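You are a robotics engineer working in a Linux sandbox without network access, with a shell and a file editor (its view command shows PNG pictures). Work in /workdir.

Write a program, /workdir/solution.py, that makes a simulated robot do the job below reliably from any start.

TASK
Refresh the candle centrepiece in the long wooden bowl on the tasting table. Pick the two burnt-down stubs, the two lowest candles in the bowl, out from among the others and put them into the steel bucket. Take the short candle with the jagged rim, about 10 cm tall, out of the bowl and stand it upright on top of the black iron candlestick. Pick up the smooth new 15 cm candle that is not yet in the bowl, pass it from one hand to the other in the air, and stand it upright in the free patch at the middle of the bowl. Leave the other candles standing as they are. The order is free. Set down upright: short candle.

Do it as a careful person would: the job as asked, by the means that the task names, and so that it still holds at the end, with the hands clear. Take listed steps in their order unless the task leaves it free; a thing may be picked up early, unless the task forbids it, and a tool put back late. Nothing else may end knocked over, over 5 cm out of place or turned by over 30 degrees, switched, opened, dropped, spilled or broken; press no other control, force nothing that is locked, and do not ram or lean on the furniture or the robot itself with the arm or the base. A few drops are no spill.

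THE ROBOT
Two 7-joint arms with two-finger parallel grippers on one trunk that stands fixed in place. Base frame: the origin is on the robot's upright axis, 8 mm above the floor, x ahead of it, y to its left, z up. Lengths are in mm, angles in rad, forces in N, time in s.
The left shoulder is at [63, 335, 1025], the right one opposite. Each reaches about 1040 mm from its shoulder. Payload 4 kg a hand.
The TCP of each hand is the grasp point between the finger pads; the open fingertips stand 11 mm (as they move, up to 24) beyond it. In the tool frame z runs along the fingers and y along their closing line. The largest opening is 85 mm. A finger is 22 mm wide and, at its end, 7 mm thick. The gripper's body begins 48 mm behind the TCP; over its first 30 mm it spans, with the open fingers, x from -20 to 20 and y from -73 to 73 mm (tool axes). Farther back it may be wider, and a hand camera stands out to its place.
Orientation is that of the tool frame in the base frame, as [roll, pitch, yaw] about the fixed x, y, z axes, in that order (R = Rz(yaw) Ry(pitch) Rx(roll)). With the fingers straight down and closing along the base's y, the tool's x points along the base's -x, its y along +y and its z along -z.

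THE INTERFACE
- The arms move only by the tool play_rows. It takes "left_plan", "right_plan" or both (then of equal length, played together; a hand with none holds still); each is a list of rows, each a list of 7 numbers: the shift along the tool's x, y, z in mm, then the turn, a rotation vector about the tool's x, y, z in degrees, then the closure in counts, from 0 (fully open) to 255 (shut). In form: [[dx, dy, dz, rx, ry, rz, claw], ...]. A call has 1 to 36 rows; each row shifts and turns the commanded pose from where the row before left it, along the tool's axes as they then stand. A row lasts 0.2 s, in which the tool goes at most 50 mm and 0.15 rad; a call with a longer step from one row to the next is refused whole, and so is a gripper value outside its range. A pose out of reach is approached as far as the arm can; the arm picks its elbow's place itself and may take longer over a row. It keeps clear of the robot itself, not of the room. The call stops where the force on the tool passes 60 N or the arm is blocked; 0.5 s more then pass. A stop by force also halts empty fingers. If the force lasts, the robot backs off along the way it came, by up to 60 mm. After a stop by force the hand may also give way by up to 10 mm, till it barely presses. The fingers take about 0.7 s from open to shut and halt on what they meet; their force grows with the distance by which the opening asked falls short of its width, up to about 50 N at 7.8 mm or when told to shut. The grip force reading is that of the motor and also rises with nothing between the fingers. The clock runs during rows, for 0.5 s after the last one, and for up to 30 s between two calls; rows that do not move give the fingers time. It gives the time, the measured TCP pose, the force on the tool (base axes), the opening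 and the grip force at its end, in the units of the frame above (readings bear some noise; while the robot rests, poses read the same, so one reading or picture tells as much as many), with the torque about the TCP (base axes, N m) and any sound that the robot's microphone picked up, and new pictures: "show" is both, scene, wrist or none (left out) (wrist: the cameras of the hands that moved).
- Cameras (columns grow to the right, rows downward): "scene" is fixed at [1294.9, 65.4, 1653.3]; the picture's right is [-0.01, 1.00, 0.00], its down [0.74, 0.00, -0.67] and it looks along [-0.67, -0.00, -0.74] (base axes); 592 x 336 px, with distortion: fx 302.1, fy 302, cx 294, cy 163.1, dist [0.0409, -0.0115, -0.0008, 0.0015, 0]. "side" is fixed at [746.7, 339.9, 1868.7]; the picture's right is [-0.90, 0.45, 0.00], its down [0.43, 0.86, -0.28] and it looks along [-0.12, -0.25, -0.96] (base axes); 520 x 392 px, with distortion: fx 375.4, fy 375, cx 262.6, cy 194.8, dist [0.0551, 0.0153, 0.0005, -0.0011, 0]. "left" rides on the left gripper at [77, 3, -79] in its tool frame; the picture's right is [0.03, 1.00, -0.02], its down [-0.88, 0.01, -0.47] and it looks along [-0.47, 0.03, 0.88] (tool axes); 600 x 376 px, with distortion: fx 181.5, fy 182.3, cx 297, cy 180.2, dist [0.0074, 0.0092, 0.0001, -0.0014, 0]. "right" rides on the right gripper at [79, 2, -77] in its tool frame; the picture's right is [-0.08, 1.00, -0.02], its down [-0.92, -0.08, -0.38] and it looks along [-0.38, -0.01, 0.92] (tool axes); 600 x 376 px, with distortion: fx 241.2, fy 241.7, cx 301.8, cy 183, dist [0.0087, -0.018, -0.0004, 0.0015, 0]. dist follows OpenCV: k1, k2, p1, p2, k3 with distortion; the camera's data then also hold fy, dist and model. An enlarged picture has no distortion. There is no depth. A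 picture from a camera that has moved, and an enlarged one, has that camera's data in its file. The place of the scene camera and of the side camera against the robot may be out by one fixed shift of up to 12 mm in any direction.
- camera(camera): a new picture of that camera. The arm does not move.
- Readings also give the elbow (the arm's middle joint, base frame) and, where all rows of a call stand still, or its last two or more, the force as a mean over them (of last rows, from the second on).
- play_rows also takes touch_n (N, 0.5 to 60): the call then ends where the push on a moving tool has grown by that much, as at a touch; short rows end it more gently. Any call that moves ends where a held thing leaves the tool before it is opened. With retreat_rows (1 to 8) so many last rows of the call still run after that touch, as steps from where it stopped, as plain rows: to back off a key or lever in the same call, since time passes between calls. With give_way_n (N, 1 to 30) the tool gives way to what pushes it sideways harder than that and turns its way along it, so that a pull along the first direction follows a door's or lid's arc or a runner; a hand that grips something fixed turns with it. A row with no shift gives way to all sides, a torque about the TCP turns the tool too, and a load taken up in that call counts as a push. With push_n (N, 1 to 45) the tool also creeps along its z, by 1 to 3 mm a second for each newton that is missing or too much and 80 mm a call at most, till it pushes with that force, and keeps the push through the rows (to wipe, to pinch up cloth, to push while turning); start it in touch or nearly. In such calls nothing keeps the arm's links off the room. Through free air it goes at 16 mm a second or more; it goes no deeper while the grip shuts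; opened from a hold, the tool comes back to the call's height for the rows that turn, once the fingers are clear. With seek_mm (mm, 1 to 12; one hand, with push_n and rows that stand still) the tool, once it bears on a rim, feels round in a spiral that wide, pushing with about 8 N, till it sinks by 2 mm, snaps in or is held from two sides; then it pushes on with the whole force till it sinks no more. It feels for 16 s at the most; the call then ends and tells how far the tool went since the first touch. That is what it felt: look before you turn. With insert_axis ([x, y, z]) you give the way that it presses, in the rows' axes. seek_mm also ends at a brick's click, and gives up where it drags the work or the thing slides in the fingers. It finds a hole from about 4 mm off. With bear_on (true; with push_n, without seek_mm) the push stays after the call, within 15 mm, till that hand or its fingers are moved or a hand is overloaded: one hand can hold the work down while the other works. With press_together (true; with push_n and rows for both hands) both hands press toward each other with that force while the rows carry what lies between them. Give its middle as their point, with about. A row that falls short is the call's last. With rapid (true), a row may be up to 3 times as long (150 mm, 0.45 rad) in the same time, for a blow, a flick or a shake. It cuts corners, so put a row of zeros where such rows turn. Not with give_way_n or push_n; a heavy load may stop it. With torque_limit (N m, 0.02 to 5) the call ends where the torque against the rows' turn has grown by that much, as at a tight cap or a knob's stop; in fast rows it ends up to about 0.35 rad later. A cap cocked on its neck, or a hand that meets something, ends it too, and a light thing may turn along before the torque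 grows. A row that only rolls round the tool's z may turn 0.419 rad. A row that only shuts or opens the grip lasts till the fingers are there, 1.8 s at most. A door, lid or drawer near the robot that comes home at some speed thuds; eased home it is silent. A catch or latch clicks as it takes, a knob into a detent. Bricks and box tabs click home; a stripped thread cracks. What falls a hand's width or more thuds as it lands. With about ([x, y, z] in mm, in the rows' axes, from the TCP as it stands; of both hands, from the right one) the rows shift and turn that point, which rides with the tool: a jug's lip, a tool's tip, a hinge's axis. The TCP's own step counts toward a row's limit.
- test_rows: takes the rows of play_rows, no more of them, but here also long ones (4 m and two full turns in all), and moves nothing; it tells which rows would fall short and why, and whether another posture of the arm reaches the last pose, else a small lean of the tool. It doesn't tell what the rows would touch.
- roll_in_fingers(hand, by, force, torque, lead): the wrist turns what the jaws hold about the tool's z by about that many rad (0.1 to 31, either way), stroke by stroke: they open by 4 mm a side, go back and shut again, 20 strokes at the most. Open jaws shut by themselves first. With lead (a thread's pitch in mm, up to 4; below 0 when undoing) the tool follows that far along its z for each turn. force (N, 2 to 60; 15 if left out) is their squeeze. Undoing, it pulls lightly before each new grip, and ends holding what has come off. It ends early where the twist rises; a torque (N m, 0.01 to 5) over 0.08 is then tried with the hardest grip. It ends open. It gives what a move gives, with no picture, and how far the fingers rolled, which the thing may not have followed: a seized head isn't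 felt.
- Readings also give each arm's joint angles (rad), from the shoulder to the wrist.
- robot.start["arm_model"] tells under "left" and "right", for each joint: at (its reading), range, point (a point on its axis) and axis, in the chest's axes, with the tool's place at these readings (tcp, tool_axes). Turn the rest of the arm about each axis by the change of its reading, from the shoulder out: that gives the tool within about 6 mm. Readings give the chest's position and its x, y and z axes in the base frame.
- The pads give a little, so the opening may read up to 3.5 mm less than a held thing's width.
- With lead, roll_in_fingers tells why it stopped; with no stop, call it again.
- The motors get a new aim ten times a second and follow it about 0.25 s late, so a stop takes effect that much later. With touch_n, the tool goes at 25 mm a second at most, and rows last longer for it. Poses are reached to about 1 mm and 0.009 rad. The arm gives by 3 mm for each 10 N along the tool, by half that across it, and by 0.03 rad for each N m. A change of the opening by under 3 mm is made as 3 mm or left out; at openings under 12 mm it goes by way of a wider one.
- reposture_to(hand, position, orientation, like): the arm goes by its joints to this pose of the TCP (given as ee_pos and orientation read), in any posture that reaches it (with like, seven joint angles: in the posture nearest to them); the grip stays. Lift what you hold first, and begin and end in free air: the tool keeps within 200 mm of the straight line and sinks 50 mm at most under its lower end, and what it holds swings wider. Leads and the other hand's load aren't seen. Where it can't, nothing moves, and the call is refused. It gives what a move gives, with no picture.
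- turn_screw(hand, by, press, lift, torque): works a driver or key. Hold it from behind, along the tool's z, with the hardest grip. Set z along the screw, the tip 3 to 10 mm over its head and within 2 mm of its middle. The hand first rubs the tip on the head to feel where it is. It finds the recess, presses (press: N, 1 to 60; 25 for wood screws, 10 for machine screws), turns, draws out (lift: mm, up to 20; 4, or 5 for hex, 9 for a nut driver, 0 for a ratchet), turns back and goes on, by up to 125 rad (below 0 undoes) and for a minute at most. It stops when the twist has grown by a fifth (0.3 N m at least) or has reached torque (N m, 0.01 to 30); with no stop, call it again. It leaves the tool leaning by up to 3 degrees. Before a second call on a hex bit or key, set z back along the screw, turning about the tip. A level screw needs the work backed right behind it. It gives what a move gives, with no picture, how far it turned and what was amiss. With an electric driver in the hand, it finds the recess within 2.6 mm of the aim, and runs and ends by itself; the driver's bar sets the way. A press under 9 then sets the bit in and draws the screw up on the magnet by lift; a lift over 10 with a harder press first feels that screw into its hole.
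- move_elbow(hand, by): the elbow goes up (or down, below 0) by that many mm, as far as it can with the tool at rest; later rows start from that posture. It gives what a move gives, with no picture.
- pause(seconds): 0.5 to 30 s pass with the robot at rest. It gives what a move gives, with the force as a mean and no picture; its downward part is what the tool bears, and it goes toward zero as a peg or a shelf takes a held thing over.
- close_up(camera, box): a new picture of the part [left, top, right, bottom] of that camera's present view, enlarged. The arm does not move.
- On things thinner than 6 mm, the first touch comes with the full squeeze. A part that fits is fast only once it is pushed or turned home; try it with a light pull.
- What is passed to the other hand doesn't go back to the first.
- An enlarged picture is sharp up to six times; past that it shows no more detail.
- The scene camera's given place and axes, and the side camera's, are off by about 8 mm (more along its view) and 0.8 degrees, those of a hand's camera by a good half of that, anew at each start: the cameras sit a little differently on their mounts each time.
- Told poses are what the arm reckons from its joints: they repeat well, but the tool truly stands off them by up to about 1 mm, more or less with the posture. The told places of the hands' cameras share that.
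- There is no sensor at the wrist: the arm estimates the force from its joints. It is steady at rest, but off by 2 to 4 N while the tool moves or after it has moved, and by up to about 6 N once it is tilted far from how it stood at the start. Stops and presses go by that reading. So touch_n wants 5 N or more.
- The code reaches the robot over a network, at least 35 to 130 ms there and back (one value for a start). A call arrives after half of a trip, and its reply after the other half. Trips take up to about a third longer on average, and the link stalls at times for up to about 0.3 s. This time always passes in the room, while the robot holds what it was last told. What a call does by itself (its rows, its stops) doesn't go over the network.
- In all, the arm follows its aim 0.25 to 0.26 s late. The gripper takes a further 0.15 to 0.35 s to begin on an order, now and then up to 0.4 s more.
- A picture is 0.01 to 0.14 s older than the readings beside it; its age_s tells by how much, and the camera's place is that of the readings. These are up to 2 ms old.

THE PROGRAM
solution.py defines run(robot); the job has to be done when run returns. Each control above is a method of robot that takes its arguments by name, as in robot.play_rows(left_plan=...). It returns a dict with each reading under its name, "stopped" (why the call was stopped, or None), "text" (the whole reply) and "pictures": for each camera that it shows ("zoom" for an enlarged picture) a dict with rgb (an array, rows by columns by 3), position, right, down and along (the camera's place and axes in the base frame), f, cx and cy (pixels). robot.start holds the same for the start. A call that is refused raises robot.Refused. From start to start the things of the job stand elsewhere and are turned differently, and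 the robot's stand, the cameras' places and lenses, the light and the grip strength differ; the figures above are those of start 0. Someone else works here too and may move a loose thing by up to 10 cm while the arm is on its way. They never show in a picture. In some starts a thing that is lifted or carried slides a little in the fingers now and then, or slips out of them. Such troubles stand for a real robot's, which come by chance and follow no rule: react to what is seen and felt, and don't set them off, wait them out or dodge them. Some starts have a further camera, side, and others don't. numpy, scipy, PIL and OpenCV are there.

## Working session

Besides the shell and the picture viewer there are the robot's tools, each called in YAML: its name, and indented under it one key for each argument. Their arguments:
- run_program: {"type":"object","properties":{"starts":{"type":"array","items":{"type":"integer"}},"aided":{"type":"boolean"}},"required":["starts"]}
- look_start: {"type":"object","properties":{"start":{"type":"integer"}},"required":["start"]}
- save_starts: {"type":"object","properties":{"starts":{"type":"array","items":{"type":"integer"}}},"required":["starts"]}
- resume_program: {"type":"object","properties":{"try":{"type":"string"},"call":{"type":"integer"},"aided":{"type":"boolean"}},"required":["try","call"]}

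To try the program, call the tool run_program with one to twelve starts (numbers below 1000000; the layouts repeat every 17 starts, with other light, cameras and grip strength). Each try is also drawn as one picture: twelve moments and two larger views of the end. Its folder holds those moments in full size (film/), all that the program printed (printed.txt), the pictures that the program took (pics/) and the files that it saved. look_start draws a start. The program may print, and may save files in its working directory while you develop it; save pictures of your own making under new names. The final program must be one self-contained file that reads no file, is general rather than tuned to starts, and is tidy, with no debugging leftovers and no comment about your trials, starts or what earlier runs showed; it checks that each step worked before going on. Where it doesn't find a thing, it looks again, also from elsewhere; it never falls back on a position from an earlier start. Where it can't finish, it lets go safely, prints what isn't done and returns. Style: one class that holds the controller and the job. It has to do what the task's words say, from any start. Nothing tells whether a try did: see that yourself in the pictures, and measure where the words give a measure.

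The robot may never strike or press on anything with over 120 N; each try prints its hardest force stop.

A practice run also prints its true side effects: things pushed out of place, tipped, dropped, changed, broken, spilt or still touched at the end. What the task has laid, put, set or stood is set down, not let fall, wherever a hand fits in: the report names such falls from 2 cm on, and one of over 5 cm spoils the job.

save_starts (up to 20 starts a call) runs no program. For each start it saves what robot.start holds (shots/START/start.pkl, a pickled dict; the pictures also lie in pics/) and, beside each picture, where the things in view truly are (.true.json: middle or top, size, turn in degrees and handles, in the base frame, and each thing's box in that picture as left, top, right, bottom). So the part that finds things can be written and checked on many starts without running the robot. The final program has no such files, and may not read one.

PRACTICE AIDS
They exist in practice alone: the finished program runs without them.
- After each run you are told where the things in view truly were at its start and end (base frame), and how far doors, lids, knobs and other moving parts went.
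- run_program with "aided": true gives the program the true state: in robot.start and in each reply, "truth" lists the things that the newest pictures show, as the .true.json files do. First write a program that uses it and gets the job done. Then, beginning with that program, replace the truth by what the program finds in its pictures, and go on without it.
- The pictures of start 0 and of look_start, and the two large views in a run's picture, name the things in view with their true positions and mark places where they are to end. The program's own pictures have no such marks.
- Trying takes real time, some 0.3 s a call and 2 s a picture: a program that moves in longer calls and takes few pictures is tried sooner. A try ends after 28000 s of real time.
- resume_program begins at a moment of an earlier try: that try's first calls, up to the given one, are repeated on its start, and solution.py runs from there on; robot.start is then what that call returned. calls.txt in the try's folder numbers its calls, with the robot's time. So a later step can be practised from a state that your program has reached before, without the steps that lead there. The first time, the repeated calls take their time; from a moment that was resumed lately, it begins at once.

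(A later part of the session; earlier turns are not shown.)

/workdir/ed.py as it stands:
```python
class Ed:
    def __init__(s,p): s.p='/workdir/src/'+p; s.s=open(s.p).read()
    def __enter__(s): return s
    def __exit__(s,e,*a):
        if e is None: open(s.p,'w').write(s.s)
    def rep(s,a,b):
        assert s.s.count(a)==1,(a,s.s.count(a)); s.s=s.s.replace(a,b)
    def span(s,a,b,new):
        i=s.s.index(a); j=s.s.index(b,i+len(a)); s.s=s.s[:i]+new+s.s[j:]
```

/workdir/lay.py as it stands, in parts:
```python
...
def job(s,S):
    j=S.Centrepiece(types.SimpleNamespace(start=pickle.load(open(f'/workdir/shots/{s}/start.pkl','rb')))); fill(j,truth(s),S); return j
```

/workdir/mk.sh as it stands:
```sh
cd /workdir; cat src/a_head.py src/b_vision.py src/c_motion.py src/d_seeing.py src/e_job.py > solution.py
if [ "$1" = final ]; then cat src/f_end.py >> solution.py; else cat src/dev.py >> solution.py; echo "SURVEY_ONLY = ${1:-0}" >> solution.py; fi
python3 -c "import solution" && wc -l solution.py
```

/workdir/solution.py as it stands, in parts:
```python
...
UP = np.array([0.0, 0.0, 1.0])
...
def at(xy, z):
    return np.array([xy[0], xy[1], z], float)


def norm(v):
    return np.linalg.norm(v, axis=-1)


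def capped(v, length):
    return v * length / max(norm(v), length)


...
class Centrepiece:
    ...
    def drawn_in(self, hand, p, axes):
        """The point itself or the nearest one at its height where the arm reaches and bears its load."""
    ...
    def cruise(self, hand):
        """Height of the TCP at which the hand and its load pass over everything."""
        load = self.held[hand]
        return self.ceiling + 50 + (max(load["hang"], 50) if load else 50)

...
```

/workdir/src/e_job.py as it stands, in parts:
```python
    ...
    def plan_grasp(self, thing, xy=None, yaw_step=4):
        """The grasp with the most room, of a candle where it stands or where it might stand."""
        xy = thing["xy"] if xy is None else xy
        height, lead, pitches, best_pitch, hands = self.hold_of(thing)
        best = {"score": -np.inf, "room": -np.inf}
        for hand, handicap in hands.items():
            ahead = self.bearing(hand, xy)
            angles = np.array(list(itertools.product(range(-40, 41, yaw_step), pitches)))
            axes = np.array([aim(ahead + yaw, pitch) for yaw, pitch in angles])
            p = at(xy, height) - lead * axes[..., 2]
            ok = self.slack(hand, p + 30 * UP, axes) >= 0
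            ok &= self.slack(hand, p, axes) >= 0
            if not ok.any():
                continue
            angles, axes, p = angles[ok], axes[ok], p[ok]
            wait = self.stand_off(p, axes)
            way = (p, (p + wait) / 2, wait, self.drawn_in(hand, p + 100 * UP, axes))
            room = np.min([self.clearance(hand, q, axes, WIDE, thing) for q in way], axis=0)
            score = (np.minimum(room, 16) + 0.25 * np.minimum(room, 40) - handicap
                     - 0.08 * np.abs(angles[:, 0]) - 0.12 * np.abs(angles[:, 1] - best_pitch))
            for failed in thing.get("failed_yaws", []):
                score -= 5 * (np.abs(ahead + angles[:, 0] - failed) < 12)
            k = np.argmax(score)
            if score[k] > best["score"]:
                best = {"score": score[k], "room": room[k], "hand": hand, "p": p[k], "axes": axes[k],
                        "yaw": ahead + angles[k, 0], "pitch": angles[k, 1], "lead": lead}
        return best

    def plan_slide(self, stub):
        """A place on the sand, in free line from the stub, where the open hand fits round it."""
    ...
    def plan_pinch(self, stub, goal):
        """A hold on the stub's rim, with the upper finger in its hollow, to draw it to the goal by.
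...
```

```bash
cd /workdir && cat > /tmp/e.py <<'EOF'
from ed import Ed
with Ed('e_job.py') as e:
    e.rep('''        """The grasp with the most room, of a candle where it stands or where it might stand."""''','''        """A roomy grasp that can be lifted straight up, of a candle where it stands or might stand."""''')
    e.rep('''            score = (np.minimum(room, 16) + 0.25 * np.minimum(room, 40) - handicap
''','''            high = p * [1, 1, 0] + self.cruise(hand) * UP
            slant = norm(self.drawn_in(hand, high, axes) - high)
            score = (np.minimum(room, 16) + 0.25 * np.minimum(room, 40) - handicap - 0.12 * slant
''')
EOF
cp solution.py sol_prev.py; PYTHONPATH=. python3 /tmp/e.py && sh mk.sh 0
cat > u15.py <<'EOF'
from lay import *
import solution, sol_prev
from multiprocessing import Pool
def one(s):
  out=[s]
  for S in (sol_prev,solution):
    j=job(s,S); A,B=j.stubs
    def d(t):
        g=j.plan_grasp(t); h=S.at(g['p'],j.cruise(g['hand'])); return g,f"{g['hand'][0]} p{g['pitch']} r{g['room']:.0f} s{S.norm(j.drawn_in(g['hand'],h,g['axes'])-h):.0f};"
    out.append(d(B)[1]); j.things=[t for t in j.things if t is not B]
    for k in range(6):
        g,txt=d(A)
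        if g['room']>=9: out.append(f"{k}x {txt}"); break
        goal=j.plan_slide(A); p=j.plan_pinch(A,goal); A['xy']=A['xy']+S.capped(goal-A['xy'],200 if p['firm'] else 35)
    j.things=[t for t in j.things if t is not A]
    out+= [d(j.jagged)[1],'|']
  return out
for r in Pool(4).map(one,range(17)): print(*r)
EOF
python3 u15.py
```

```text
1163 solution.py
0 l p58 r33 s54; 1x l p58 r30 s45; l p27 r40 s0; | l p46 r34 s0; 1x l p50 r29 s0; l p27 r40 s0; |
1 l p42 r17 s47; 2x l p38 r16 s42; l p27 r37 s0; | l p38 r15 s19; 2x l p38 r16 s5; l p27 r37 s0; |
2 l p54 r25 s60; 1x l p58 r27 s50; l p24 r33 s0; | l p42 r23 s0; 1x l p50 r25 s0; l p24 r33 s0; |
3 l p42 r23 s46; 2x l p50 r28 s59; l p24 r34 s0; | l p38 r17 s3; 2x l p38 r23 s0; l p24 r34 s0; |
4 l p46 r22 s56; 2x l p54 r23 s61; r p24 r42 s0; | l p38 r17 s0; 2x l p42 r22 s0; r p24 r42 s0; |
5 l p54 r31 s63; 2x l p58 r30 s62; l p27 r41 s0; | l p42 r29 s0; 2x l p46 r29 s0; l p27 r41 s0; |
6 l p50 r18 s49; 1x l p46 r22 s41; r p24 r41 s0; | l p38 r18 s0; 1x l p38 r24 s0; r p24 r41 s0; |
7 l p58 r16 s70; 1x l p54 r17 s49; r p24 r41 s6; | l p42 r21 s0; 1x l p46 r16 s0; l p27 r38 s0; |
8 l p58 r22 s21; 1x l p58 r18 s31; l p27 r38 s0; | l p54 r22 s0; 1x l p50 r20 s0; l p27 r38 s0; |
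9 r p58 r18 s40; 1x r p58 r23 s41; r p27 r39 s0; | r p50 r18 s0; 1x r p50 r20 s0; r p27 r39 s0; |
10 l p42 r23 s51; 1x l p42 r26 s41; r p24 r46 s0; | l p34 r16 s0; 1x l p42 r26 s41; r p24 r46 s0; |
11 l p58 r24 s51; 1x l p58 r25 s23; l p27 r37 s0; | l p46 r25 s0; 1x l p54 r26 s0; l p27 r37 s0; |
12 l p38 r13 s39; 1x l p38 r19 s35; l p27 r38 s0; | r p50 r25 s0; 1x l p38 r19 s35; l p27 r38 s0; |
13 l p58 r17 s46; 1x l p58 r17 s40; l p27 r39 s0; | l p50 r17 s1; 1x l p50 r17 s0; l p27 r39 s0; |
14 l p58 r39 s0; 1x l p58 r31 s0; l p27 r36 s0; | l p58 r39 s0; 1x l p58 r31 s0; l p27 r36 s0; |
15 l p46 r20 s46; 1x l p50 r25 s61; r p24 r45 s0; | l p38 r19 s1; 1x l p38 r19 s0; r p24 r45 s0; |
16 r p58 r22 s68; 1x r p58 r29 s59; r p24 r41 s0; | r p46 r24 s0; 1x r p46 r29 s0; r p24 r41 s0; |
```

```bash
cd /workdir && grep -n "slant" solution.py && tail -1 solution.py
```

```text
785:            slant = norm(self.drawn_in(hand, high, axes) - high)
786:            score = (np.minimum(room, 16) + 0.25 * np.minimum(room, 40) - handicap - 0.12 * slant
874:        """Draw a hemmed-in stub away from the tall candles: with a flat or slanting hold, by too
SURVEY_ONLY = 0
```

run_program:
  starts: [130,133,134,135,136,137,138,139,140,146,148,165]
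  aided: true

```text
start 130: the program ran to its end; ended at 482 s after 299 calls; force stops 0; side effects: none; picture: runs/020_start130/film.png
truly, at the start (base frame, mm): candle stub middle [880.0, 168.0, 830.0], turned -162.0 degrees; steel spittoon middle [595.0, 413.0, 831.0], turned -170.0 degrees; candle stub middle [976.0, 122.0, 826.0], turned -168.0 degrees; short ragged candle middle [926.0, 249.0, 852.0], turned 80.0 degrees; iron candlestick middle [591.0, 167.0, 857.0], turned -165.0 degrees; new pillar candle middle [590.0, -88.0, 830.0], turned -169.0 degrees; dough bowl's middle top [938.0, -133.0, 800.0], turned -178.0 degrees
truly, at the end (base frame, mm): candle stub middle [573.0, 413.0, 789.0], turned -175.0 degrees; steel spittoon middle [590.0, 413.0, 831.0], turned -172.0 degrees; candle stub middle [565.0, 410.0, 842.0], turned -154.0 degrees; short ragged candle middle [594.0, 168.0, 1010.0], turned 68.0 degrees; iron candlestick middle [591.0, 167.0, 857.0], turned -165.0 degrees; new pillar candle middle [923.0, -124.0, 875.0], turned 122.0 degrees; dough bowl's middle top [938.0, -133.0, 800.0], turned -178.0 degrees
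Done: put the first stub into the bucket.
Trouble while trying to put the second stub into the bucket: the stub slipped out of the left hand.
Done: put the second stub into the bucket.
Done: stand the new candle in the bowl's middle.
Done: stand the jagged candle on the candlestick.

start 133: the program ran to its end; ended at 462 s after 302 calls; force stops 0; side effects: none; picture: runs/020_start133/film.png
truly, at the start (base frame, mm): candle stub middle [858.0, 170.0, 830.0], turned -130.0 degrees; steel spittoon middle [546.0, 450.0, 831.0], turned -163.0 degrees; candle stub middle [953.0, 130.0, 826.0], turned -171.0 degrees; short ragged candle middle [936.0, 272.0, 853.0], turned 3.0 degrees; iron candlestick middle [574.0, 172.0, 856.0], turned 176.0 degrees; new pillar candle middle [606.0, -89.0, 829.0], turned -169.0 degrees; dough bowl's middle top [932.0, -115.0, 799.0], turned -176.0 degrees
truly, at the end (base frame, mm): candle stub middle [534.0, 447.0, 788.0], turned -102.0 degrees; steel spittoon middle [546.0, 450.0, 831.0], turned -163.0 degrees; candle stub middle [537.0, 452.0, 842.0], turned -150.0 degrees; short ragged candle middle [575.0, 177.0, 1010.0], turned -9.0 degrees; iron candlestick middle [574.0, 172.0, 856.0], turned 176.0 degrees; new pillar candle middle [920.0, -109.0, 875.0], turned 122.0 degrees; dough bowl's middle top [932.0, -115.0, 799.0], turned -176.0 degrees
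Done: put the first stub into the bucket.
Done: put the second stub into the bucket.
Done: stand the new candle in the bowl's middle.
Done: stand the jagged candle on the candlestick.

start 134: the program ran to its end; ended at 481 s after 294 calls; force stops 0; side effects: none; picture: runs/020_start134/film.png
truly, at the start (base frame, mm): candle stub middle [891.0, -76.0, 841.0], turned 142.0 degrees; steel spittoon middle [589.0, 231.0, 842.0], turned -179.0 degrees; candle stub middle [978.0, -121.0, 837.0], turned -100.0 degrees; short ragged candle middle [948.0, 16.0, 863.0], turned -172.0 degrees; iron candlestick middle [592.0, -34.0, 867.0], turned 172.0 degrees; new pillar candle middle [567.0, -297.0, 841.0], turned -169.0 degrees; dough bowl's middle top [910.0, -362.0, 811.0], turned 176.0 degrees
truly, at the end (base frame, mm): candle stub middle [579.0, 233.0, 800.0], turned 159.0 degrees; steel spittoon middle [588.0, 231.0, 842.0], turned -179.0 degrees; candle stub middle [569.0, 235.0, 852.0], turned -38.0 degrees; short ragged candle middle [591.0, -35.0, 1021.0], turned -173.0 degrees; iron candlestick middle [592.0, -34.0, 867.0], turned 172.0 degrees; new pillar candle middle [903.0, -351.0, 886.0], turned 122.0 degrees; dough bowl's middle top [910.0, -362.0, 811.0], turned 176.0 degrees
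Done: put the first stub into the bucket.
Done: put the second stub into the bucket.
Done: stand the new candle in the bowl's middle.
Done: stand the jagged candle on the candlestick.

start 135: the program ran to its end; ended at 438 s after 269 calls; force stops 0; side effects: none; picture: runs/020_start135/film.png
truly, at the start (base frame, mm): candle stub middle [924.0, -175.0, 837.0], turned -162.0 degrees; steel spittoon middle [659.0, 112.0, 838.0], turned -179.0 degrees; candle stub middle [1003.0, -228.0, 833.0], turned -111.0 degrees; short ragged candle middle [982.0, -88.0, 859.0], turned 123.0 degrees; iron candlestick middle [614.0, -150.0, 863.0], turned -178.0 degrees; new pillar candle middle [604.0, -409.0, 837.0], turned -177.0 degrees; dough bowl's middle top [944.0, -473.0, 807.0], turned 177.0 degrees
truly, at the end (base frame, mm): candle stub middle [651.0, 109.0, 796.0], turned -129.0 degrees; steel spittoon middle [659.0, 112.0, 838.0], turned -179.0 degrees; candle stub middle [642.0, 100.0, 848.0], turned -63.0 degrees; short ragged candle middle [612.0, -146.0, 1017.0], turned 110.0 degrees; iron candlestick middle [614.0, -150.0, 863.0], turned -178.0 degrees; new pillar candle middle [936.0, -461.0, 882.0], turned 107.0 degrees; dough bowl's middle top [944.0, -473.0, 807.0], turned 177.0 degrees
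Done: put the first stub into the bucket.
Done: put the second stub into the bucket.
Done: stand the new candle in the bowl's middle.
Done: stand the jagged candle on the candlestick.

start 136: the program ran to its end; ended at 463 s after 298 calls; force stops 0; side effects: none; picture: runs/020_start136/film.png
truly, at the start (base frame, mm): candle stub middle [895.0, 85.0, 827.0], turned 178.0 degrees; steel spittoon middle [615.0, 355.0, 828.0], turned 163.0 degrees; candle stub middle [972.0, 42.0, 823.0], turned 167.0 degrees; short ragged candle middle [971.0, 183.0, 849.0], turned 51.0 degrees; iron candlestick middle [595.0, 112.0, 853.0], turned 174.0 degrees; new pillar candle middle [600.0, -148.0, 827.0], turned 171.0 degrees; dough bowl's middle top [932.0, -197.0, 797.0], turned 178.0 degrees
truly, at the end (base frame, mm): candle stub middle [600.0, 362.0, 786.0], turned 158.0 degrees; steel spittoon middle [614.0, 355.0, 828.0], turned 163.0 degrees; candle stub middle [604.0, 361.0, 838.0], turned 179.0 degrees; short ragged candle middle [596.0, 116.0, 1007.0], turned 34.0 degrees; iron candlestick middle [595.0, 112.0, 853.0], turned 174.0 degrees; new pillar candle middle [922.0, -187.0, 872.0], turned 101.0 degrees; dough bowl's middle top [932.0, -197.0, 797.0], turned 178.0 degrees
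Done: put the first stub into the bucket.
Done: put the second stub into the bucket.
Done: stand the new candle in the bowl's middle.
Done: stand the jagged candle on the candlestick.

start 137: the program ran to its end; ended at 585 s after 360 calls; force stops 0; side effects: none; picture: runs/020_start137/film.png
truly, at the start (base frame, mm): candle stub middle [907.0, -14.0, 844.0], turned 178.0 degrees; steel spittoon middle [623.0, 274.0, 845.0], turned -165.0 degrees; candle stub middle [1007.0, -63.0, 840.0], turned -141.0 degrees; short ragged candle middle [946.0, 79.0, 866.0], turned 71.0 degrees; iron candlestick middle [614.0, -16.0, 870.0], turned 179.0 degrees; new pillar candle middle [628.0, -276.0, 843.0], turned -179.0 degrees; dough bowl's middle top [971.0, -308.0, 813.0], turned -179.0 degrees
truly, at the end (base frame, mm): candle stub middle [607.0, 278.0, 802.0], turned 166.0 degrees; steel spittoon middle [619.0, 275.0, 845.0], turned -166.0 degrees; candle stub middle [595.0, 282.0, 855.0], turned -144.0 degrees; short ragged candle middle [616.0, -15.0, 1024.0], turned 63.0 degrees; iron candlestick middle [614.0, -16.0, 870.0], turned 179.0 degrees; new pillar candle middle [964.0, -298.0, 889.0], turned 110.0 degrees; dough bowl's middle top [971.0, -308.0, 813.0], turned -179.0 degrees
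Done: put the first stub into the bucket.
Trouble while trying to put the second stub into the bucket: the stub slipped out of the left hand.
Done: put the second stub into the bucket.
Done: stand the new candle in the bowl's middle.
Trouble while trying to stand the jagged candle on the candlestick: the jagged candle slipped out of the left hand.
Trouble while trying to stand the jagged candle on the candlestick: the right arm was stopped in row 11 (right hand): the arm was blocked; the commanded pose is now the measured one.
Trouble while trying to stand the jagged candle on the candlestick: the right arm fell short of its aim.
Trouble while trying to stand the jagged candle on the candlestick: the right arm fell short of its aim.
Trouble while trying to stand the jagged candle on the candlestick: the right arm fell short of its aim.
Trouble while trying to stand the jagged candle on the candlestick: the right arm fell short of its aim.
NOT DONE: stand the jagged candle on the candlestick (the right arm fell short of its aim).
Trouble while trying to free the hands: the right arm fell short of its aim.
Trouble while trying to free the hands: the right arm fell short of its aim.
Trouble while trying to free the hands: the right arm fell short of its aim.
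Trouble while trying to free the hands: the right arm fell short of its aim.
Trouble while trying to free the hands: the right arm fell short of its aim.
Trouble while trying to free the hands: the right arm fell short of its aim.
NOT DONE: free the hands (the right arm fell short of its aim).
NOT DONE: the rest of the job.

start 138: the program ran to its end; ended at 445 s after 278 calls; force stops 0; side effects: none; picture: runs/020_start138/film.png
truly, at the start (base frame, mm): candle stub middle [900.0, 175.0, 833.0], turned 135.0 degrees; steel spittoon middle [591.0, 385.0, 834.0], turned -177.0 degrees; candle stub middle [987.0, 112.0, 829.0], turned 120.0 degrees; short ragged candle middle [940.0, 260.0, 855.0], turned 134.0 degrees; iron candlestick middle [608.0, 148.0, 859.0], turned -171.0 degrees; new pillar candle middle [629.0, -109.0, 833.0], turned -155.0 degrees; dough bowl's middle top [978.0, -127.0, 803.0], turned -174.0 degrees
truly, at the end (base frame, mm): candle stub middle [578.0, 386.0, 792.0], turned 129.0 degrees; steel spittoon middle [590.0, 385.0, 834.0], turned -177.0 degrees; candle stub middle [569.0, 392.0, 844.0], turned 121.0 degrees; short ragged candle middle [609.0, 150.0, 1013.0], turned 121.0 degrees; iron candlestick middle [608.0, 148.0, 859.0], turned -171.0 degrees; new pillar candle middle [941.0, -125.0, 878.0], turned 134.0 degrees; dough bowl's middle top [978.0, -127.0, 803.0], turned -174.0 degrees
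Done: put the first stub into the bucket.
Done: put the second stub into the bucket.
Done: stand the new candle in the bowl's middle.
Done: stand the jagged candle on the candlestick.

start 139: the program ran to its end; ended at 508 s after 302 calls; force stops 0; side effects: none; picture: runs/020_start139/film.png
truly, at the start (base frame, mm): candle stub middle [918.0, 2.0, 829.0], turned -163.0 degrees; steel spittoon middle [600.0, 250.0, 830.0], turned -164.0 degrees; candle stub middle [1013.0, -60.0, 825.0], turned 165.0 degrees; short ragged candle middle [968.0, 90.0, 852.0], turned 95.0 degrees; iron candlestick middle [611.0, -2.0, 856.0], turned 171.0 degrees; new pillar candle middle [645.0, -264.0, 829.0], turned -177.0 degrees; dough bowl's middle top [968.0, -298.0, 799.0], turned -178.0 degrees
truly, at the end (base frame, mm): candle stub middle [591.0, 252.0, 788.0], turned -156.0 degrees; steel spittoon middle [600.0, 250.0, 830.0], turned -163.0 degrees; candle stub middle [577.0, 253.0, 840.0], turned 171.0 degrees; short ragged candle middle [611.0, 1.0, 1009.0], turned 79.0 degrees; iron candlestick middle [611.0, -2.0, 856.0], turned 171.0 degrees; new pillar candle middle [958.0, -287.0, 875.0], turned 110.0 degrees; dough bowl's middle top [968.0, -298.0, 800.0], turned -178.0 degrees
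Done: put the first stub into the bucket.
Done: put the second stub into the bucket.
Done: stand the new candle in the bowl's middle.
Done: stand the jagged candle on the candlestick.

start 140: the program ran to its end; ended at 512 s after 309 calls; force stops 0; side effects: none; picture: runs/020_start140/film.png
truly, at the start (base frame, mm): candle stub middle [887.0, 19.0, 841.0], turned 151.0 degrees; steel spittoon middle [636.0, 283.0, 842.0], turned 160.0 degrees; candle stub middle [982.0, -57.0, 837.0], turned 133.0 degrees; short ragged candle middle [939.0, 91.0, 863.0], turned 117.0 degrees; iron candlestick middle [591.0, 38.0, 867.0], turned 168.0 degrees; new pillar candle middle [592.0, -230.0, 841.0], turned 161.0 degrees; dough bowl's middle top [924.0, -285.0, 811.0], turned 178.0 degrees
truly, at the end (base frame, mm): candle stub middle [623.0, 284.0, 800.0], turned 150.0 degrees; steel spittoon middle [635.0, 283.0, 842.0], turned 160.0 degrees; candle stub middle [613.0, 291.0, 852.0], turned 128.0 degrees; short ragged candle middle [594.0, 42.0, 1021.0], turned 122.0 degrees; iron candlestick middle [591.0, 38.0, 867.0], turned 168.0 degrees; new pillar candle middle [917.0, -273.0, 886.0], turned 91.0 degrees; dough bowl's middle top [924.0, -285.0, 811.0], turned 178.0 degrees
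Done: put the first stub into the bucket.
Done: put the second stub into the bucket.
Done: stand the new candle in the bowl's middle.
Done: stand the jagged candle on the candlestick.

start 146: the program ran to its end; ended at 512 s after 315 calls; force stops 0; side effects: none; picture: runs/020_start146/film.png
truly, at the start (base frame, mm): candle stub middle [888.0, -111.0, 835.0], turned -156.0 degrees; steel spittoon middle [627.0, 206.0, 836.0], turned -178.0 degrees; candle stub middle [978.0, -183.0, 831.0], turned 69.0 degrees; short ragged candle middle [957.0, -34.0, 857.0], turned 146.0 degrees; iron candlestick middle [591.0, -83.0, 861.0], turned -173.0 degrees; new pillar candle middle [574.0, -331.0, 835.0], turned 169.0 degrees; dough bowl's middle top [914.0, -414.0, 805.0], turned 175.0 degrees
truly, at the end (base frame, mm): candle stub middle [613.0, 215.0, 794.0], turned -142.0 degrees; steel spittoon middle [625.0, 207.0, 836.0], turned -178.0 degrees; candle stub middle [609.0, 218.0, 850.0], turned 96.0 degrees; short ragged candle middle [590.0, -84.0, 1015.0], turned 159.0 degrees; iron candlestick middle [591.0, -83.0, 861.0], turned -173.0 degrees; new pillar candle middle [909.0, -402.0, 880.0], turned 97.0 degrees; dough bowl's middle top [914.0, -414.0, 805.0], turned 175.0 degrees
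Done: put the first stub into the bucket.
Done: put the second stub into the bucket.
Done: stand the new candle in the bowl's middle.
Done: stand the jagged candle on the candlestick.

start 148: the program ran to its end; ended at 467 s after 294 calls; force stops 0; side effects: none; picture: runs/020_start148/film.png
truly, at the start (base frame, mm): candle stub middle [895.0, -119.0, 830.0], turned -159.0 degrees; steel spittoon middle [640.0, 191.0, 831.0], turned -171.0 degrees; candle stub middle [990.0, -196.0, 826.0], turned 156.0 degrees; short ragged candle middle [950.0, -39.0, 852.0], turned 170.0 degrees; iron candlestick middle [604.0, -87.0, 856.0], turned 177.0 degrees; new pillar candle middle [596.0, -339.0, 829.0], turned -175.0 degrees; dough bowl's middle top [920.0, -424.0, 799.0], turned 175.0 degrees
truly, at the end (base frame, mm): candle stub middle [627.0, 199.0, 788.0], turned -138.0 degrees; steel spittoon middle [639.0, 191.0, 831.0], turned -171.0 degrees; candle stub middle [615.0, 197.0, 840.0], turned 171.0 degrees; short ragged candle middle [600.0, -83.0, 1010.0], turned 165.0 degrees; iron candlestick middle [604.0, -87.0, 856.0], turned 177.0 degrees; new pillar candle middle [911.0, -413.0, 875.0], turned 110.0 degrees; dough bowl's middle top [920.0, -424.0, 799.0], turned 175.0 degrees
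Done: put the first stub into the bucket.
Done: put the second stub into the bucket.
Done: stand the new candle in the bowl's middle.
Done: stand the jagged candle on the candlestick.

start 165: the program ran to its end; ended at 475 s after 272 calls; force stops 0; side effects: none; picture: runs/020_start165/film.png
truly, at the start (base frame, mm): candle stub middle [895.0, -119.0, 830.0], turned -159.0 degrees; steel spittoon middle [640.0, 191.0, 831.0], turned -171.0 degrees; candle stub middle [990.0, -196.0, 826.0], turned 156.0 degrees; short ragged candle middle [950.0, -39.0, 852.0], turned 170.0 degrees; iron candlestick middle [604.0, -87.0, 856.0], turned 177.0 degrees; new pillar candle middle [596.0, -339.0, 829.0], turned -175.0 degrees; dough bowl's middle top [920.0, -424.0, 799.0], turned 175.0 degrees
truly, at the end (base frame, mm): candle stub middle [624.0, 194.0, 788.0], turned -150.0 degrees; steel spittoon middle [638.0, 191.0, 831.0], turned -171.0 degrees; candle stub middle [614.0, 191.0, 841.0], turned -179.0 degrees; short ragged candle middle [601.0, -84.0, 1010.0], turned 165.0 degrees; iron candlestick middle [604.0, -87.0, 856.0], turned 177.0 degrees; new pillar candle middle [912.0, -412.0, 875.0], turned 111.0 degrees; dough bowl's middle top [920.0, -424.0, 799.0], turned 175.0 degrees
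Done: put the first stub into the bucket.
Done: put the second stub into the bucket.
Done: stand the new candle in the bowl's middle.
Done: stand the jagged candle on the candlestick.
```

```bash
cd /workdir && grep -B16 -A10 "PRINT.*the arm was blocked" runs/020_start137/log.txt | sed -e 's/, /,/g;s/  */ /g' | cut -c1-230; grep -h -B5 "PRINT.*slipped" runs/020_start13[07]/log.txt | sed -e 's/ q \[[^]]*\] [0-9]* / /;s/, /,/g;s/  */ /g' | cut -c1-110
```

```text
play r 536.7 [916.8,55.9,950.3] o 73.6 F [-0.8,-0.6,-2.4] q [0.1,1.2,-0.6,0.9,0.2,0.1,0.4] 1181 
play r 539.5 [916.8,55.8,1115.1] o 73.6 F [-1.1,1.0,-3.8] q [0.2,1.0,-0.6,0.6,0.2,0.4,0.3] 1242 
play r 542.9 [611.3,-18.4,1116.6] o 73.6 F [0.6,0.2,-3.1] q [0.4,0.2,-0.2,2.0,-0.1,-0.2,0.1] 1433 
play l 546.8 [557.0,274.8,1103.6] o 85.2 F [1.0,0.2,-0.7] q [-0.3,0.1,-0.1,2.0,-0.9,0.7,1.4] 1445 
SIGHT 122 candlestick 120 [615.4 -17.2 971.6] err [ 1.4 -1.2 0.6] tilt 0
play r 549.1 [610.8,-20.7,1074.2] o 73.6 F [-0.1,2.1,-3.2] q [0.4,0.3,-0.1,2.1,-0.1,-0.4,0.1] 1425 
play r 550.4 [610.2,-20.6,1058.9] o 73.6 F [-0.6,1.4,-0.9] q [0.4,0.3,-0.1,2.1,-0.1,-0.4,0.1] 1420 T 
play r 553.4 [609.8,-19.9,1038.3] o 73.6 F [0.3,0.7,-0.8] q [0.4,0.4,-0.1,2.1,-0.1,-0.5,0.1] 1413 T STOP stopped in row 12 (right hand): the force on the tool changed by as much as was asked; the commanded pose now lies on the row
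SIGHT 123 candlestick 12 [615. -16.3 971.6] err [ 1. -0.3 0.6] tilt 0
play r 555.0 [609.8,-19.9,1038.4] o 85.2 F [0.6,0.5,0.1] q [0.4,0.4,-0.1,2.1,-0.1,-0.5,0.1] 1413 
play r 558.0 [545.4,-56.1,1070.3] o 85.2 F [0.5,0.3,0.2] q [0.4,0.2,-0.1,2.3,-0.1,-0.5,0.1] 1438 
play r 560.3 [545.7,-56.4,1174.1] o 85.2 F [-0.4,1.3,0.6] q [0.4,-0.0,-0.1,2.1,-0.0,-0.1,0.0] 1446 
play l 562.5 [556.9,275.2,1174.8] o 85.2 F [0.8,-0.5,-0.6] q [-0.3,0.0,-0.1,1.8,-0.8,0.8,1.1] 1446 
repo l 566.4 [499.8,640.3,1299.1] o 85.2 F [0.5,-0.4,0.3] q [-0.6,0.1,0.0,1.2,-0.0,1.2,0.0] 1444 
play r 575.3 [480.5,77.1,1173.6] o 85.2 F [-0.2,0.0,0.4] q [3.1,-0.5,1.6,1.5,-2.1,-1.2,2.1] 1393 STOP stopped in row 11 (right hand): the arm was blocked; the commanded pose is now the measured one 
SEEK 124 0 FAILED the right arm was stopped in row 11 (right hand): the arm was blocked; the commanded pose is now the measured one [ 615.4 -17.2 1040. ]
PRINT Trouble while trying to stand the jagged candle on the candlestick: the right arm was stopped in row 11 (right hand): the arm was blocked; the commanded pose is now the measured one.
play r 576.2 [480.5,77.1,1173.6] o 85.2 F [-0.2,0.0,0.3] q [3.1,-0.5,1.6,1.5,-2.1,-1.2,2.1] 1393 
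SHORT ['right hand out of reach,approached as far as the arm can: row 2 (row 2: joint 1 at its end (1 is at the shoulder); short by 6.0 mm and 0.0 rad)']
PRINT Trouble while trying to stand the jagged candle on the candlestick: the right arm fell short of its aim.
play r 577.2 [480.5,77.1,1173.6] o 85.2 F [-0.4,0.0,0.3] q [3.1,-0.5,1.6,1.5,-2.1,-1.2,2.1] 1393 
SHORT ['right hand out of reach,approached as far as the arm can: row 2 (row 2: joint 1 at its end (1 is at the shoulder); short by 6.0 mm and 0.0 rad)']
PRINT Trouble while trying to stand the jagged candle on the candlestick: the right arm fell short of its aim.
play r 578.1 [480.5,77.1,1173.6] o 85.2 F [-0.2,-0.1,0.4] q [3.1,-0.5,1.6,1.5,-2.1,-1.2,2.1] 1393 
SHORT ['right hand out of reach,approached as far as the arm can: row 2 (row 2: joint 1 at its end (1 is at the shoulder); short by 6.0 mm and 0.0 rad)']
PRINT Trouble while trying to stand the jagged candle on the candlestick: the right arm fell short of its aim.
play r 579.0 [480.5,77.1,1173.6] o 85.2 F [-0.2,0.0,0.4] q [3.1,-0.5,1.6,1.5,-2.1,-1.2,2.1] 1393 
SIGHT 67 stub 25 [873.4 149.4 838.5] err [ 2.4 -1.6 1.5] tilt 0
play l 224.7 [868.2,149.8,839.6] o 78.8 F [1.6,-0.1,2.1] 
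play l 226.3 [870.1,150.9,845.0] o 78.8 F [0.7,0.7,-2.0] 
play l 228.4 [869.6,150.3,894.7] o 18.8 F [-0.5,1.3,-0.9] STOP stopped in row 6 (left hand): the held thing le
play l 230.3 [869.5,150.5,894.0] o 0.0 F [-0.7,1.9,-1.3] 
PRINT Trouble while trying to put the second stub into the bucket: the stub slipped out of the left hand.
--
SIGHT 81 stub 25 [917.7 -26.5 852.1] err [ 2.7 -1.5 1.1] tilt 0
play l 270.9 [911.5,-25.2,852.4] o 78.4 F [0.8,0.6,1.4] 
play l 271.9 [912.5,-25.9,856.9] o 78.4 F [0.8,-0.4,-1.5] 
play l 273.8 [913.2,-25.6,910.4] o 0.0 F [1.3,-0.5,-0.2] STOP stopped in row 6 (left hand): the held thing lef
play l 275.0 [913.0,-25.8,910.1] o 0.0 F [1.7,-1.1,-0.1] 
PRINT Trouble while trying to put the second stub into the bucket: the stub slipped out of the left hand.
--
SIGHT 115 jagged candle 25 [945.1 76.5 887.4] err [-0.9 -2.5 2.4] tilt 1
play l 484.3 [938.8,78.7,880.9] o 78.4 F [2.9,1.8,0.6] 
play l 485.4 [940.1,78.0,886.6] o 78.4 F [1.9,-0.2,-2.9] 
play l 488.8 [939.6,78.8,948.7] o 41.2 F [1.4,0.3,0.0] STOP stopped in row 10 (left hand): the held thing left
play l 489.2 [939.7,78.7,949.4] o 0.0 F [0.9,-0.5,0.2] STOP stopped in row 1 (left hand): the held thing left 
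PRINT Trouble while trying to stand the jagged candle on the candlestick: the jagged candle slipped out of the
```

View /workdir/runs/020_start137/film.png

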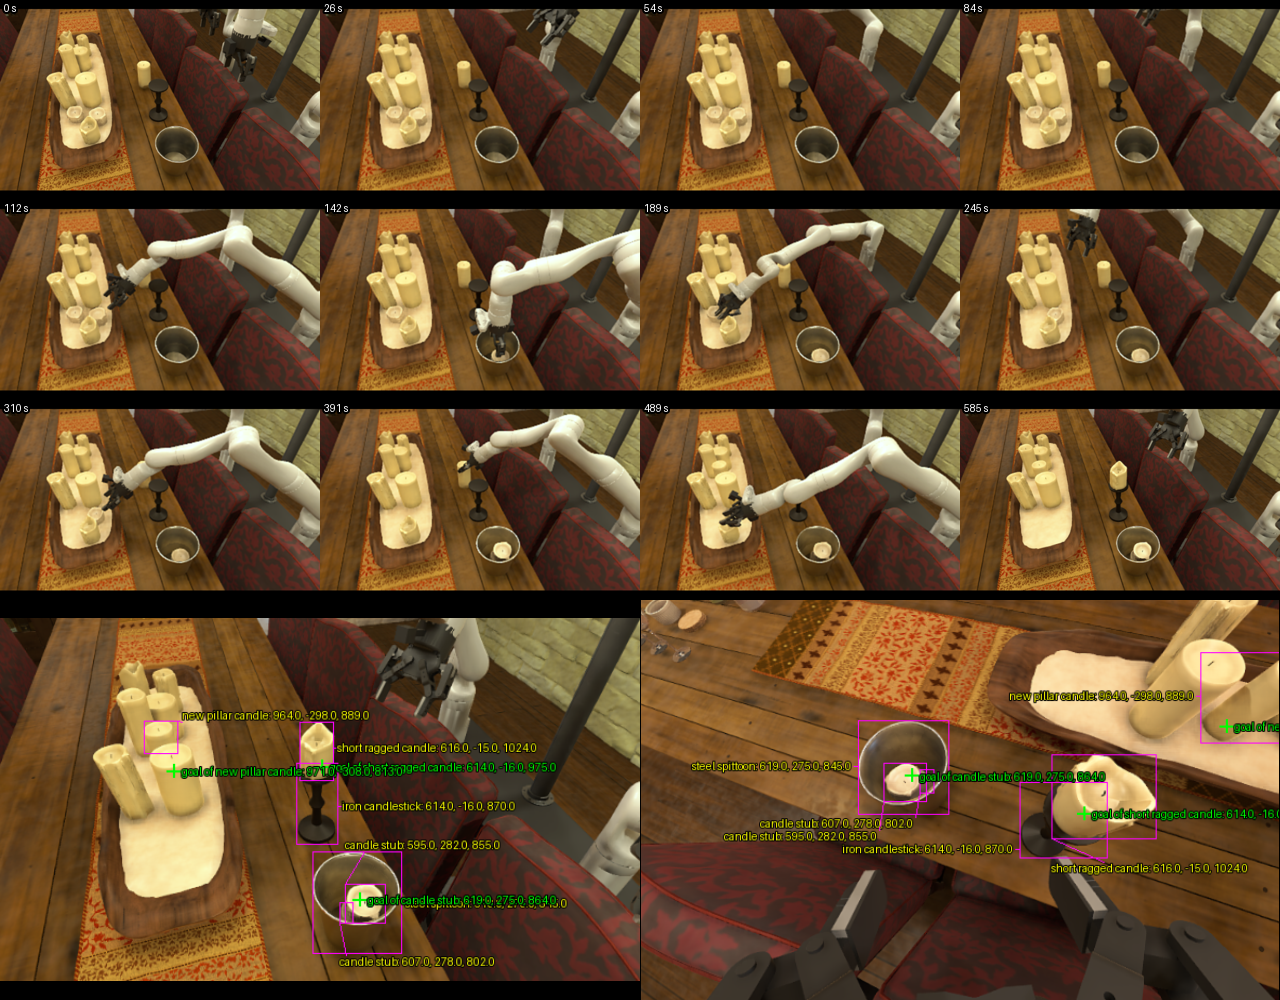

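```bash
cd /workdir && cat > u16.py <<'EOF'
import glob,re,sys,numpy as np
n=0;Q=[]
for f in sorted(glob.glob(sys.argv[1]+'/log.txt')):
    last={}
    for l in open(f):
        m=re.match(r'(play|repo) (.) (\S+) (\[[^]]*\]) o (\S+) .* q (\[[^]]*\]) (\d+)',l)
        if not m: continue
        q=np.array(eval(m[6])); h=m[2]; n+=1; Q.append(np.r_[q,int(m[7])])
        if m[1]=='play' and h in last and (abs(q-last[h])[[0,2]].max()>1.15 or abs(q[0])>1.6 or abs(q[2])>1.5 or q[1]<-0.45): print(f[5:17],h,m[3],m[4],m[5],last[h],q,m[7])
        last[h]=q
print(n,np.min(Q,0),np.max(Q,0))
EOF
python3 u16.py 'runs/0[12][0489]_*' | tail -40
```

```text
020_start140 r 417.6 [765.2, -384.9, 1098.6] 84.8 [ 0.5  0.6  0.1  1.1 -2.7 -0.8  2.4] [-0.8  1.  -1.5  1.2 -2.1 -1.   3.1] 1269
020_start140 l 502.9 [442.4, -70.1, 1173.3] 85.2 [-0.2 -0.2 -0.2  2.  -0.8  0.9  1.1] [-1.4 -0.5 -1.7  1.3 -0.5  1.2 -0.1] 1387
020_start140 l 506.1 [408.2, -56.4, 1247.5] 85.2 [-1.4 -0.5 -1.7  1.3 -0.5  1.2 -0.1] [-1.3 -0.5 -1.6  1.1 -0.4  1.4 -0.1] 1400
020_start140 l 507.2 [408.2, -56.5, 1247.3] 85.2 [-1.3 -0.5 -1.6  1.1 -0.4  1.4 -0.1] [-1.3 -0.5 -1.6  1.1 -0.4  1.4 -0.1] 1400
020_start146 l 161.8 [477.3, 94.8, 1092.3] 84.7 [-1.  -0.1 -0.6  2.1 -0.9  0.8  1.4] [-1.3 -0.6 -1.4  1.8 -0.7  0.9  0.2] 1371
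020_start146 l 326.9 [477.8, 95.9, 1092.5] 85.3 [-1.1 -0.1 -0.6  2.1 -0.9  0.8  1.3] [-1.3 -0.6 -1.3  1.8 -0.7  0.9  0.2] 1362
020_start146 r 339.7 [426.7, -441.8, 1092.4] 85.3 [-0.4 -0.3 -0.8  2.   0.2  0.7 -0.7] [ 0.1 -0.2  0.6  2.1 -0.4  0.7  0.9] 1434
020_start146 l 350.3 [541.4, -290.4, 1092.9] 85.3 [-0.7  0.1 -0.   1.2 -0.   1.2  0. ] [ 0.6  0.8 -0.8  1.   0.8  0.8 -0.5] 1328
020_start146 r 425.6 [759.3, -515.0, 1094.2] 85.3 [ 0.4  0.5  0.3  1.3 -2.7 -0.7  2.3] [-1.   1.  -1.6  1.1 -2.  -1.1  3.1] 1243
020_start146 r 430.7 [797.5, 26.4, 1093.1] 85.3 [-1.   1.  -1.6  1.1 -2.  -1.1  3.1] [ 0.4  1.1 -1.1  0.3 -1.7 -1.4  2.4] 1232
020_start146 r 505.9 [401.6, -228.2, 1227.8] 85.3 [ 0.9 -0.4  0.6  2.  -0.2  0.7  0.5] [ 0.8 -0.5  0.5  1.9 -0.1  0.9  0.5] 1400
020_start146 r 507.1 [401.7, -228.2, 1227.8] 85.3 [ 0.8 -0.5  0.5  1.9 -0.1  0.9  0.5] [ 0.8 -0.5  0.5  1.9 -0.1  0.9  0.5] 1400
020_start148 l 107.2 [832.8, -110.5, 1086.3] 85.2 [-0.7  0.1 -0.1  1.2  0.   1.2  0. ] [ 0.6  1.  -0.3  0.5  0.9  0.9 -0.8] 1246
020_start148 l 155.6 [490.2, 320.8, 1086.1] 85.2 [ 0.1  0.8 -0.7  0.6  0.5  1.8 -0.2] [-2.   0.2 -1.8  2.1 -0.4  0.6  1. ] 1437
020_start148 l 159.3 [491.0, 80.1, 1087.1] 85.2 [-2.   0.2 -1.8  2.1 -0.4  0.6  1. ] [-2.  -0.1 -2.6  1.8  0.4  0.7 -0.8] 1441
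020_start148 l 278.1 [490.6, 80.6, 1086.7] 85.2 [-1.  -0.1 -0.6  2.1 -0.9  0.8  1.4] [-1.4 -0.6 -1.4  1.8 -0.7  0.9  0.2] 1361
020_start148 r 290.2 [446.1, -447.7, 1085.8] 84.9 [-0.5 -0.2 -0.9  2.   0.4  0.7 -0.8] [-0.  -0.2  0.5  2.1 -0.5  0.8  1. ] 1441
020_start148 l 300.9 [566.5, -296.8, 1086.3] 85.2 [-0.7  0.1 -0.   1.2 -0.   1.2  0. ] [ 0.6  0.8 -0.8  0.9  0.8  0.8 -0.4] 1312
020_start148 r 375.4 [762.3, -523.4, 1086.8] 85.2 [ 0.4  0.5  0.3  1.3 -2.7 -0.7  2.3] [-0.9  1.1 -1.6  1.1 -2.  -1.1  3.1] 1230
020_start148 r 380.5 [767.6, 67.3, 1083.4] 85.2 [-0.9  1.1 -1.6  1.1 -2.  -1.1  3.1] [ 0.5  1.1 -1.1  0.4 -1.7 -1.4  2.4] 1230
020_start148 r 435.6 [532.2, -116.2, 1159.8] 85.2 [-0.4  0.3 -1.   2.4 -0.4 -0.6  0.5] [-1.8  0.1 -2.2  2.2 -0.4 -0.1  0.5] 1443
020_start148 r 448.1 [453.6, 46.2, 1158.5] 85.2 [-1.8  0.1 -2.2  2.2 -0.4 -0.1  0.5] [ 0.1  0.5 -1.4  1.4 -2.2 -1.4  2. ] 1395
020_start148 r 451.4 [452.7, -193.6, 1158.8] 85.2 [ 0.1  0.5 -1.4  1.4 -2.2 -1.4  2. ] [-1.1  0.9 -2.3  2.  -2.  -1.1  2.4] 1302
020_start148 r 454.5 [411.7, -224.6, 1221.1] 85.2 [-1.1  0.9 -2.3  2.  -2.  -1.1  2.4] [-1.2  0.9 -2.5  1.8 -2.2 -1.3  2.5] 1304
020_start148 r 455.6 [411.7, -224.5, 1221.0] 85.2 [-1.2  0.9 -2.5  1.8 -2.2 -1.3  2.5] [-1.2  0.9 -2.5  1.8 -2.2 -1.3  2.5] 1305
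020_start165 l 108.6 [832.9, -110.8, 1084.4] 85.2 [-0.7  0.1 -0.1  1.2  0.   1.2  0. ] [ 0.6  1.  -0.4  0.5  0.9  0.9 -0.8] 1243
020_start165 l 158.3 [491.0, 321.0, 1085.7] 84.9 [ 0.   0.8 -0.7  0.7  0.5  1.8 -0.2] [-2.   0.2 -1.8  2.1 -0.4  0.6  1. ] 1437
020_start165 l 162.0 [490.1, 80.2, 1084.1] 84.9 [-2.   0.2 -1.8  2.1 -0.4  0.6  1. ] [-2.  -0.1 -2.6  1.8  0.3  0.7 -0.7] 1441
020_start165 l 279.2 [487.8, 321.2, 1085.3] 84.9 [ 0.1  0.8 -0.5  0.7  0.4  1.8 -0.2] [-1.1 -0.1 -0.7  2.1 -0.9  0.8  1.4] 1444
020_start165 l 282.4 [489.2, 80.3, 1085.3] 84.9 [-1.1 -0.1 -0.7  2.1 -0.9  0.8  1.4] [-1.4 -0.6 -1.4  1.8 -0.7  0.9  0.2] 1357
020_start165 r 294.9 [445.8, -448.9, 1085.3] 85.2 [-0.5 -0.2 -1.   2.   0.3  0.7 -0.8] [ 0.  -0.2  0.6  2.1 -0.5  0.7  1. ] 1440
020_start165 l 305.8 [559.1, -298.7, 1087.3] 84.9 [-0.6  0.1 -0.   1.2  0.   1.2  0. ] [ 0.6  0.8 -0.8  0.9  0.8  0.8 -0.4] 1313
020_start165 r 380.6 [762.9, -522.6, 1085.0] 85.2 [ 0.4  0.5  0.3  1.4 -2.7 -0.6  2.3] [-1.   1.1 -1.6  1.1 -2.  -1.   3.1] 1237
020_start165 r 385.8 [767.9, 68.1, 1083.2] 85.2 [-1.   1.1 -1.6  1.1 -2.  -1.   3.1] [ 0.5  1.1 -1.1  0.3 -1.8 -1.4  2.5] 1228
020_start165 r 442.3 [532.4, -117.0, 1159.5] 85.2 [-0.5  0.3 -1.1  2.4 -0.4 -0.6  0.5] [-1.7  0.1 -2.2  2.2 -0.4 -0.1  0.5] 1444
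020_start165 r 454.6 [454.0, 45.8, 1159.0] 85.2 [-1.7  0.1 -2.2  2.2 -0.4 -0.1  0.5] [ 0.1  0.5 -1.3  1.4 -2.2 -1.4  2. ] 1397
020_start165 r 457.9 [453.4, -194.0, 1159.8] 85.2 [ 0.1  0.5 -1.3  1.4 -2.2 -1.4  2. ] [-1.1  0.9 -2.3  2.  -2.  -1.2  2.5] 1284
020_start165 r 461.1 [413.1, -227.4, 1221.0] 85.2 [-1.1  0.9 -2.3  2.  -2.  -1.2  2.5] [-1.2  0.9 -2.5  1.8 -2.2 -1.4  2.6] 1287
020_start165 r 462.2 [413.1, -227.4, 1221.0] 85.2 [-1.2  0.9 -2.5  1.8 -2.2 -1.4  2.6] [-1.2  0.9 -2.5  1.8 -2.2 -1.4  2.6] 1287
7410 [  -3.    -1.5   -3.1    0.    -3.    -1.5   -1.8 1061. ] [   3.1    1.5    1.6    2.5    2.6    1.9    3.1 1446. ]
```

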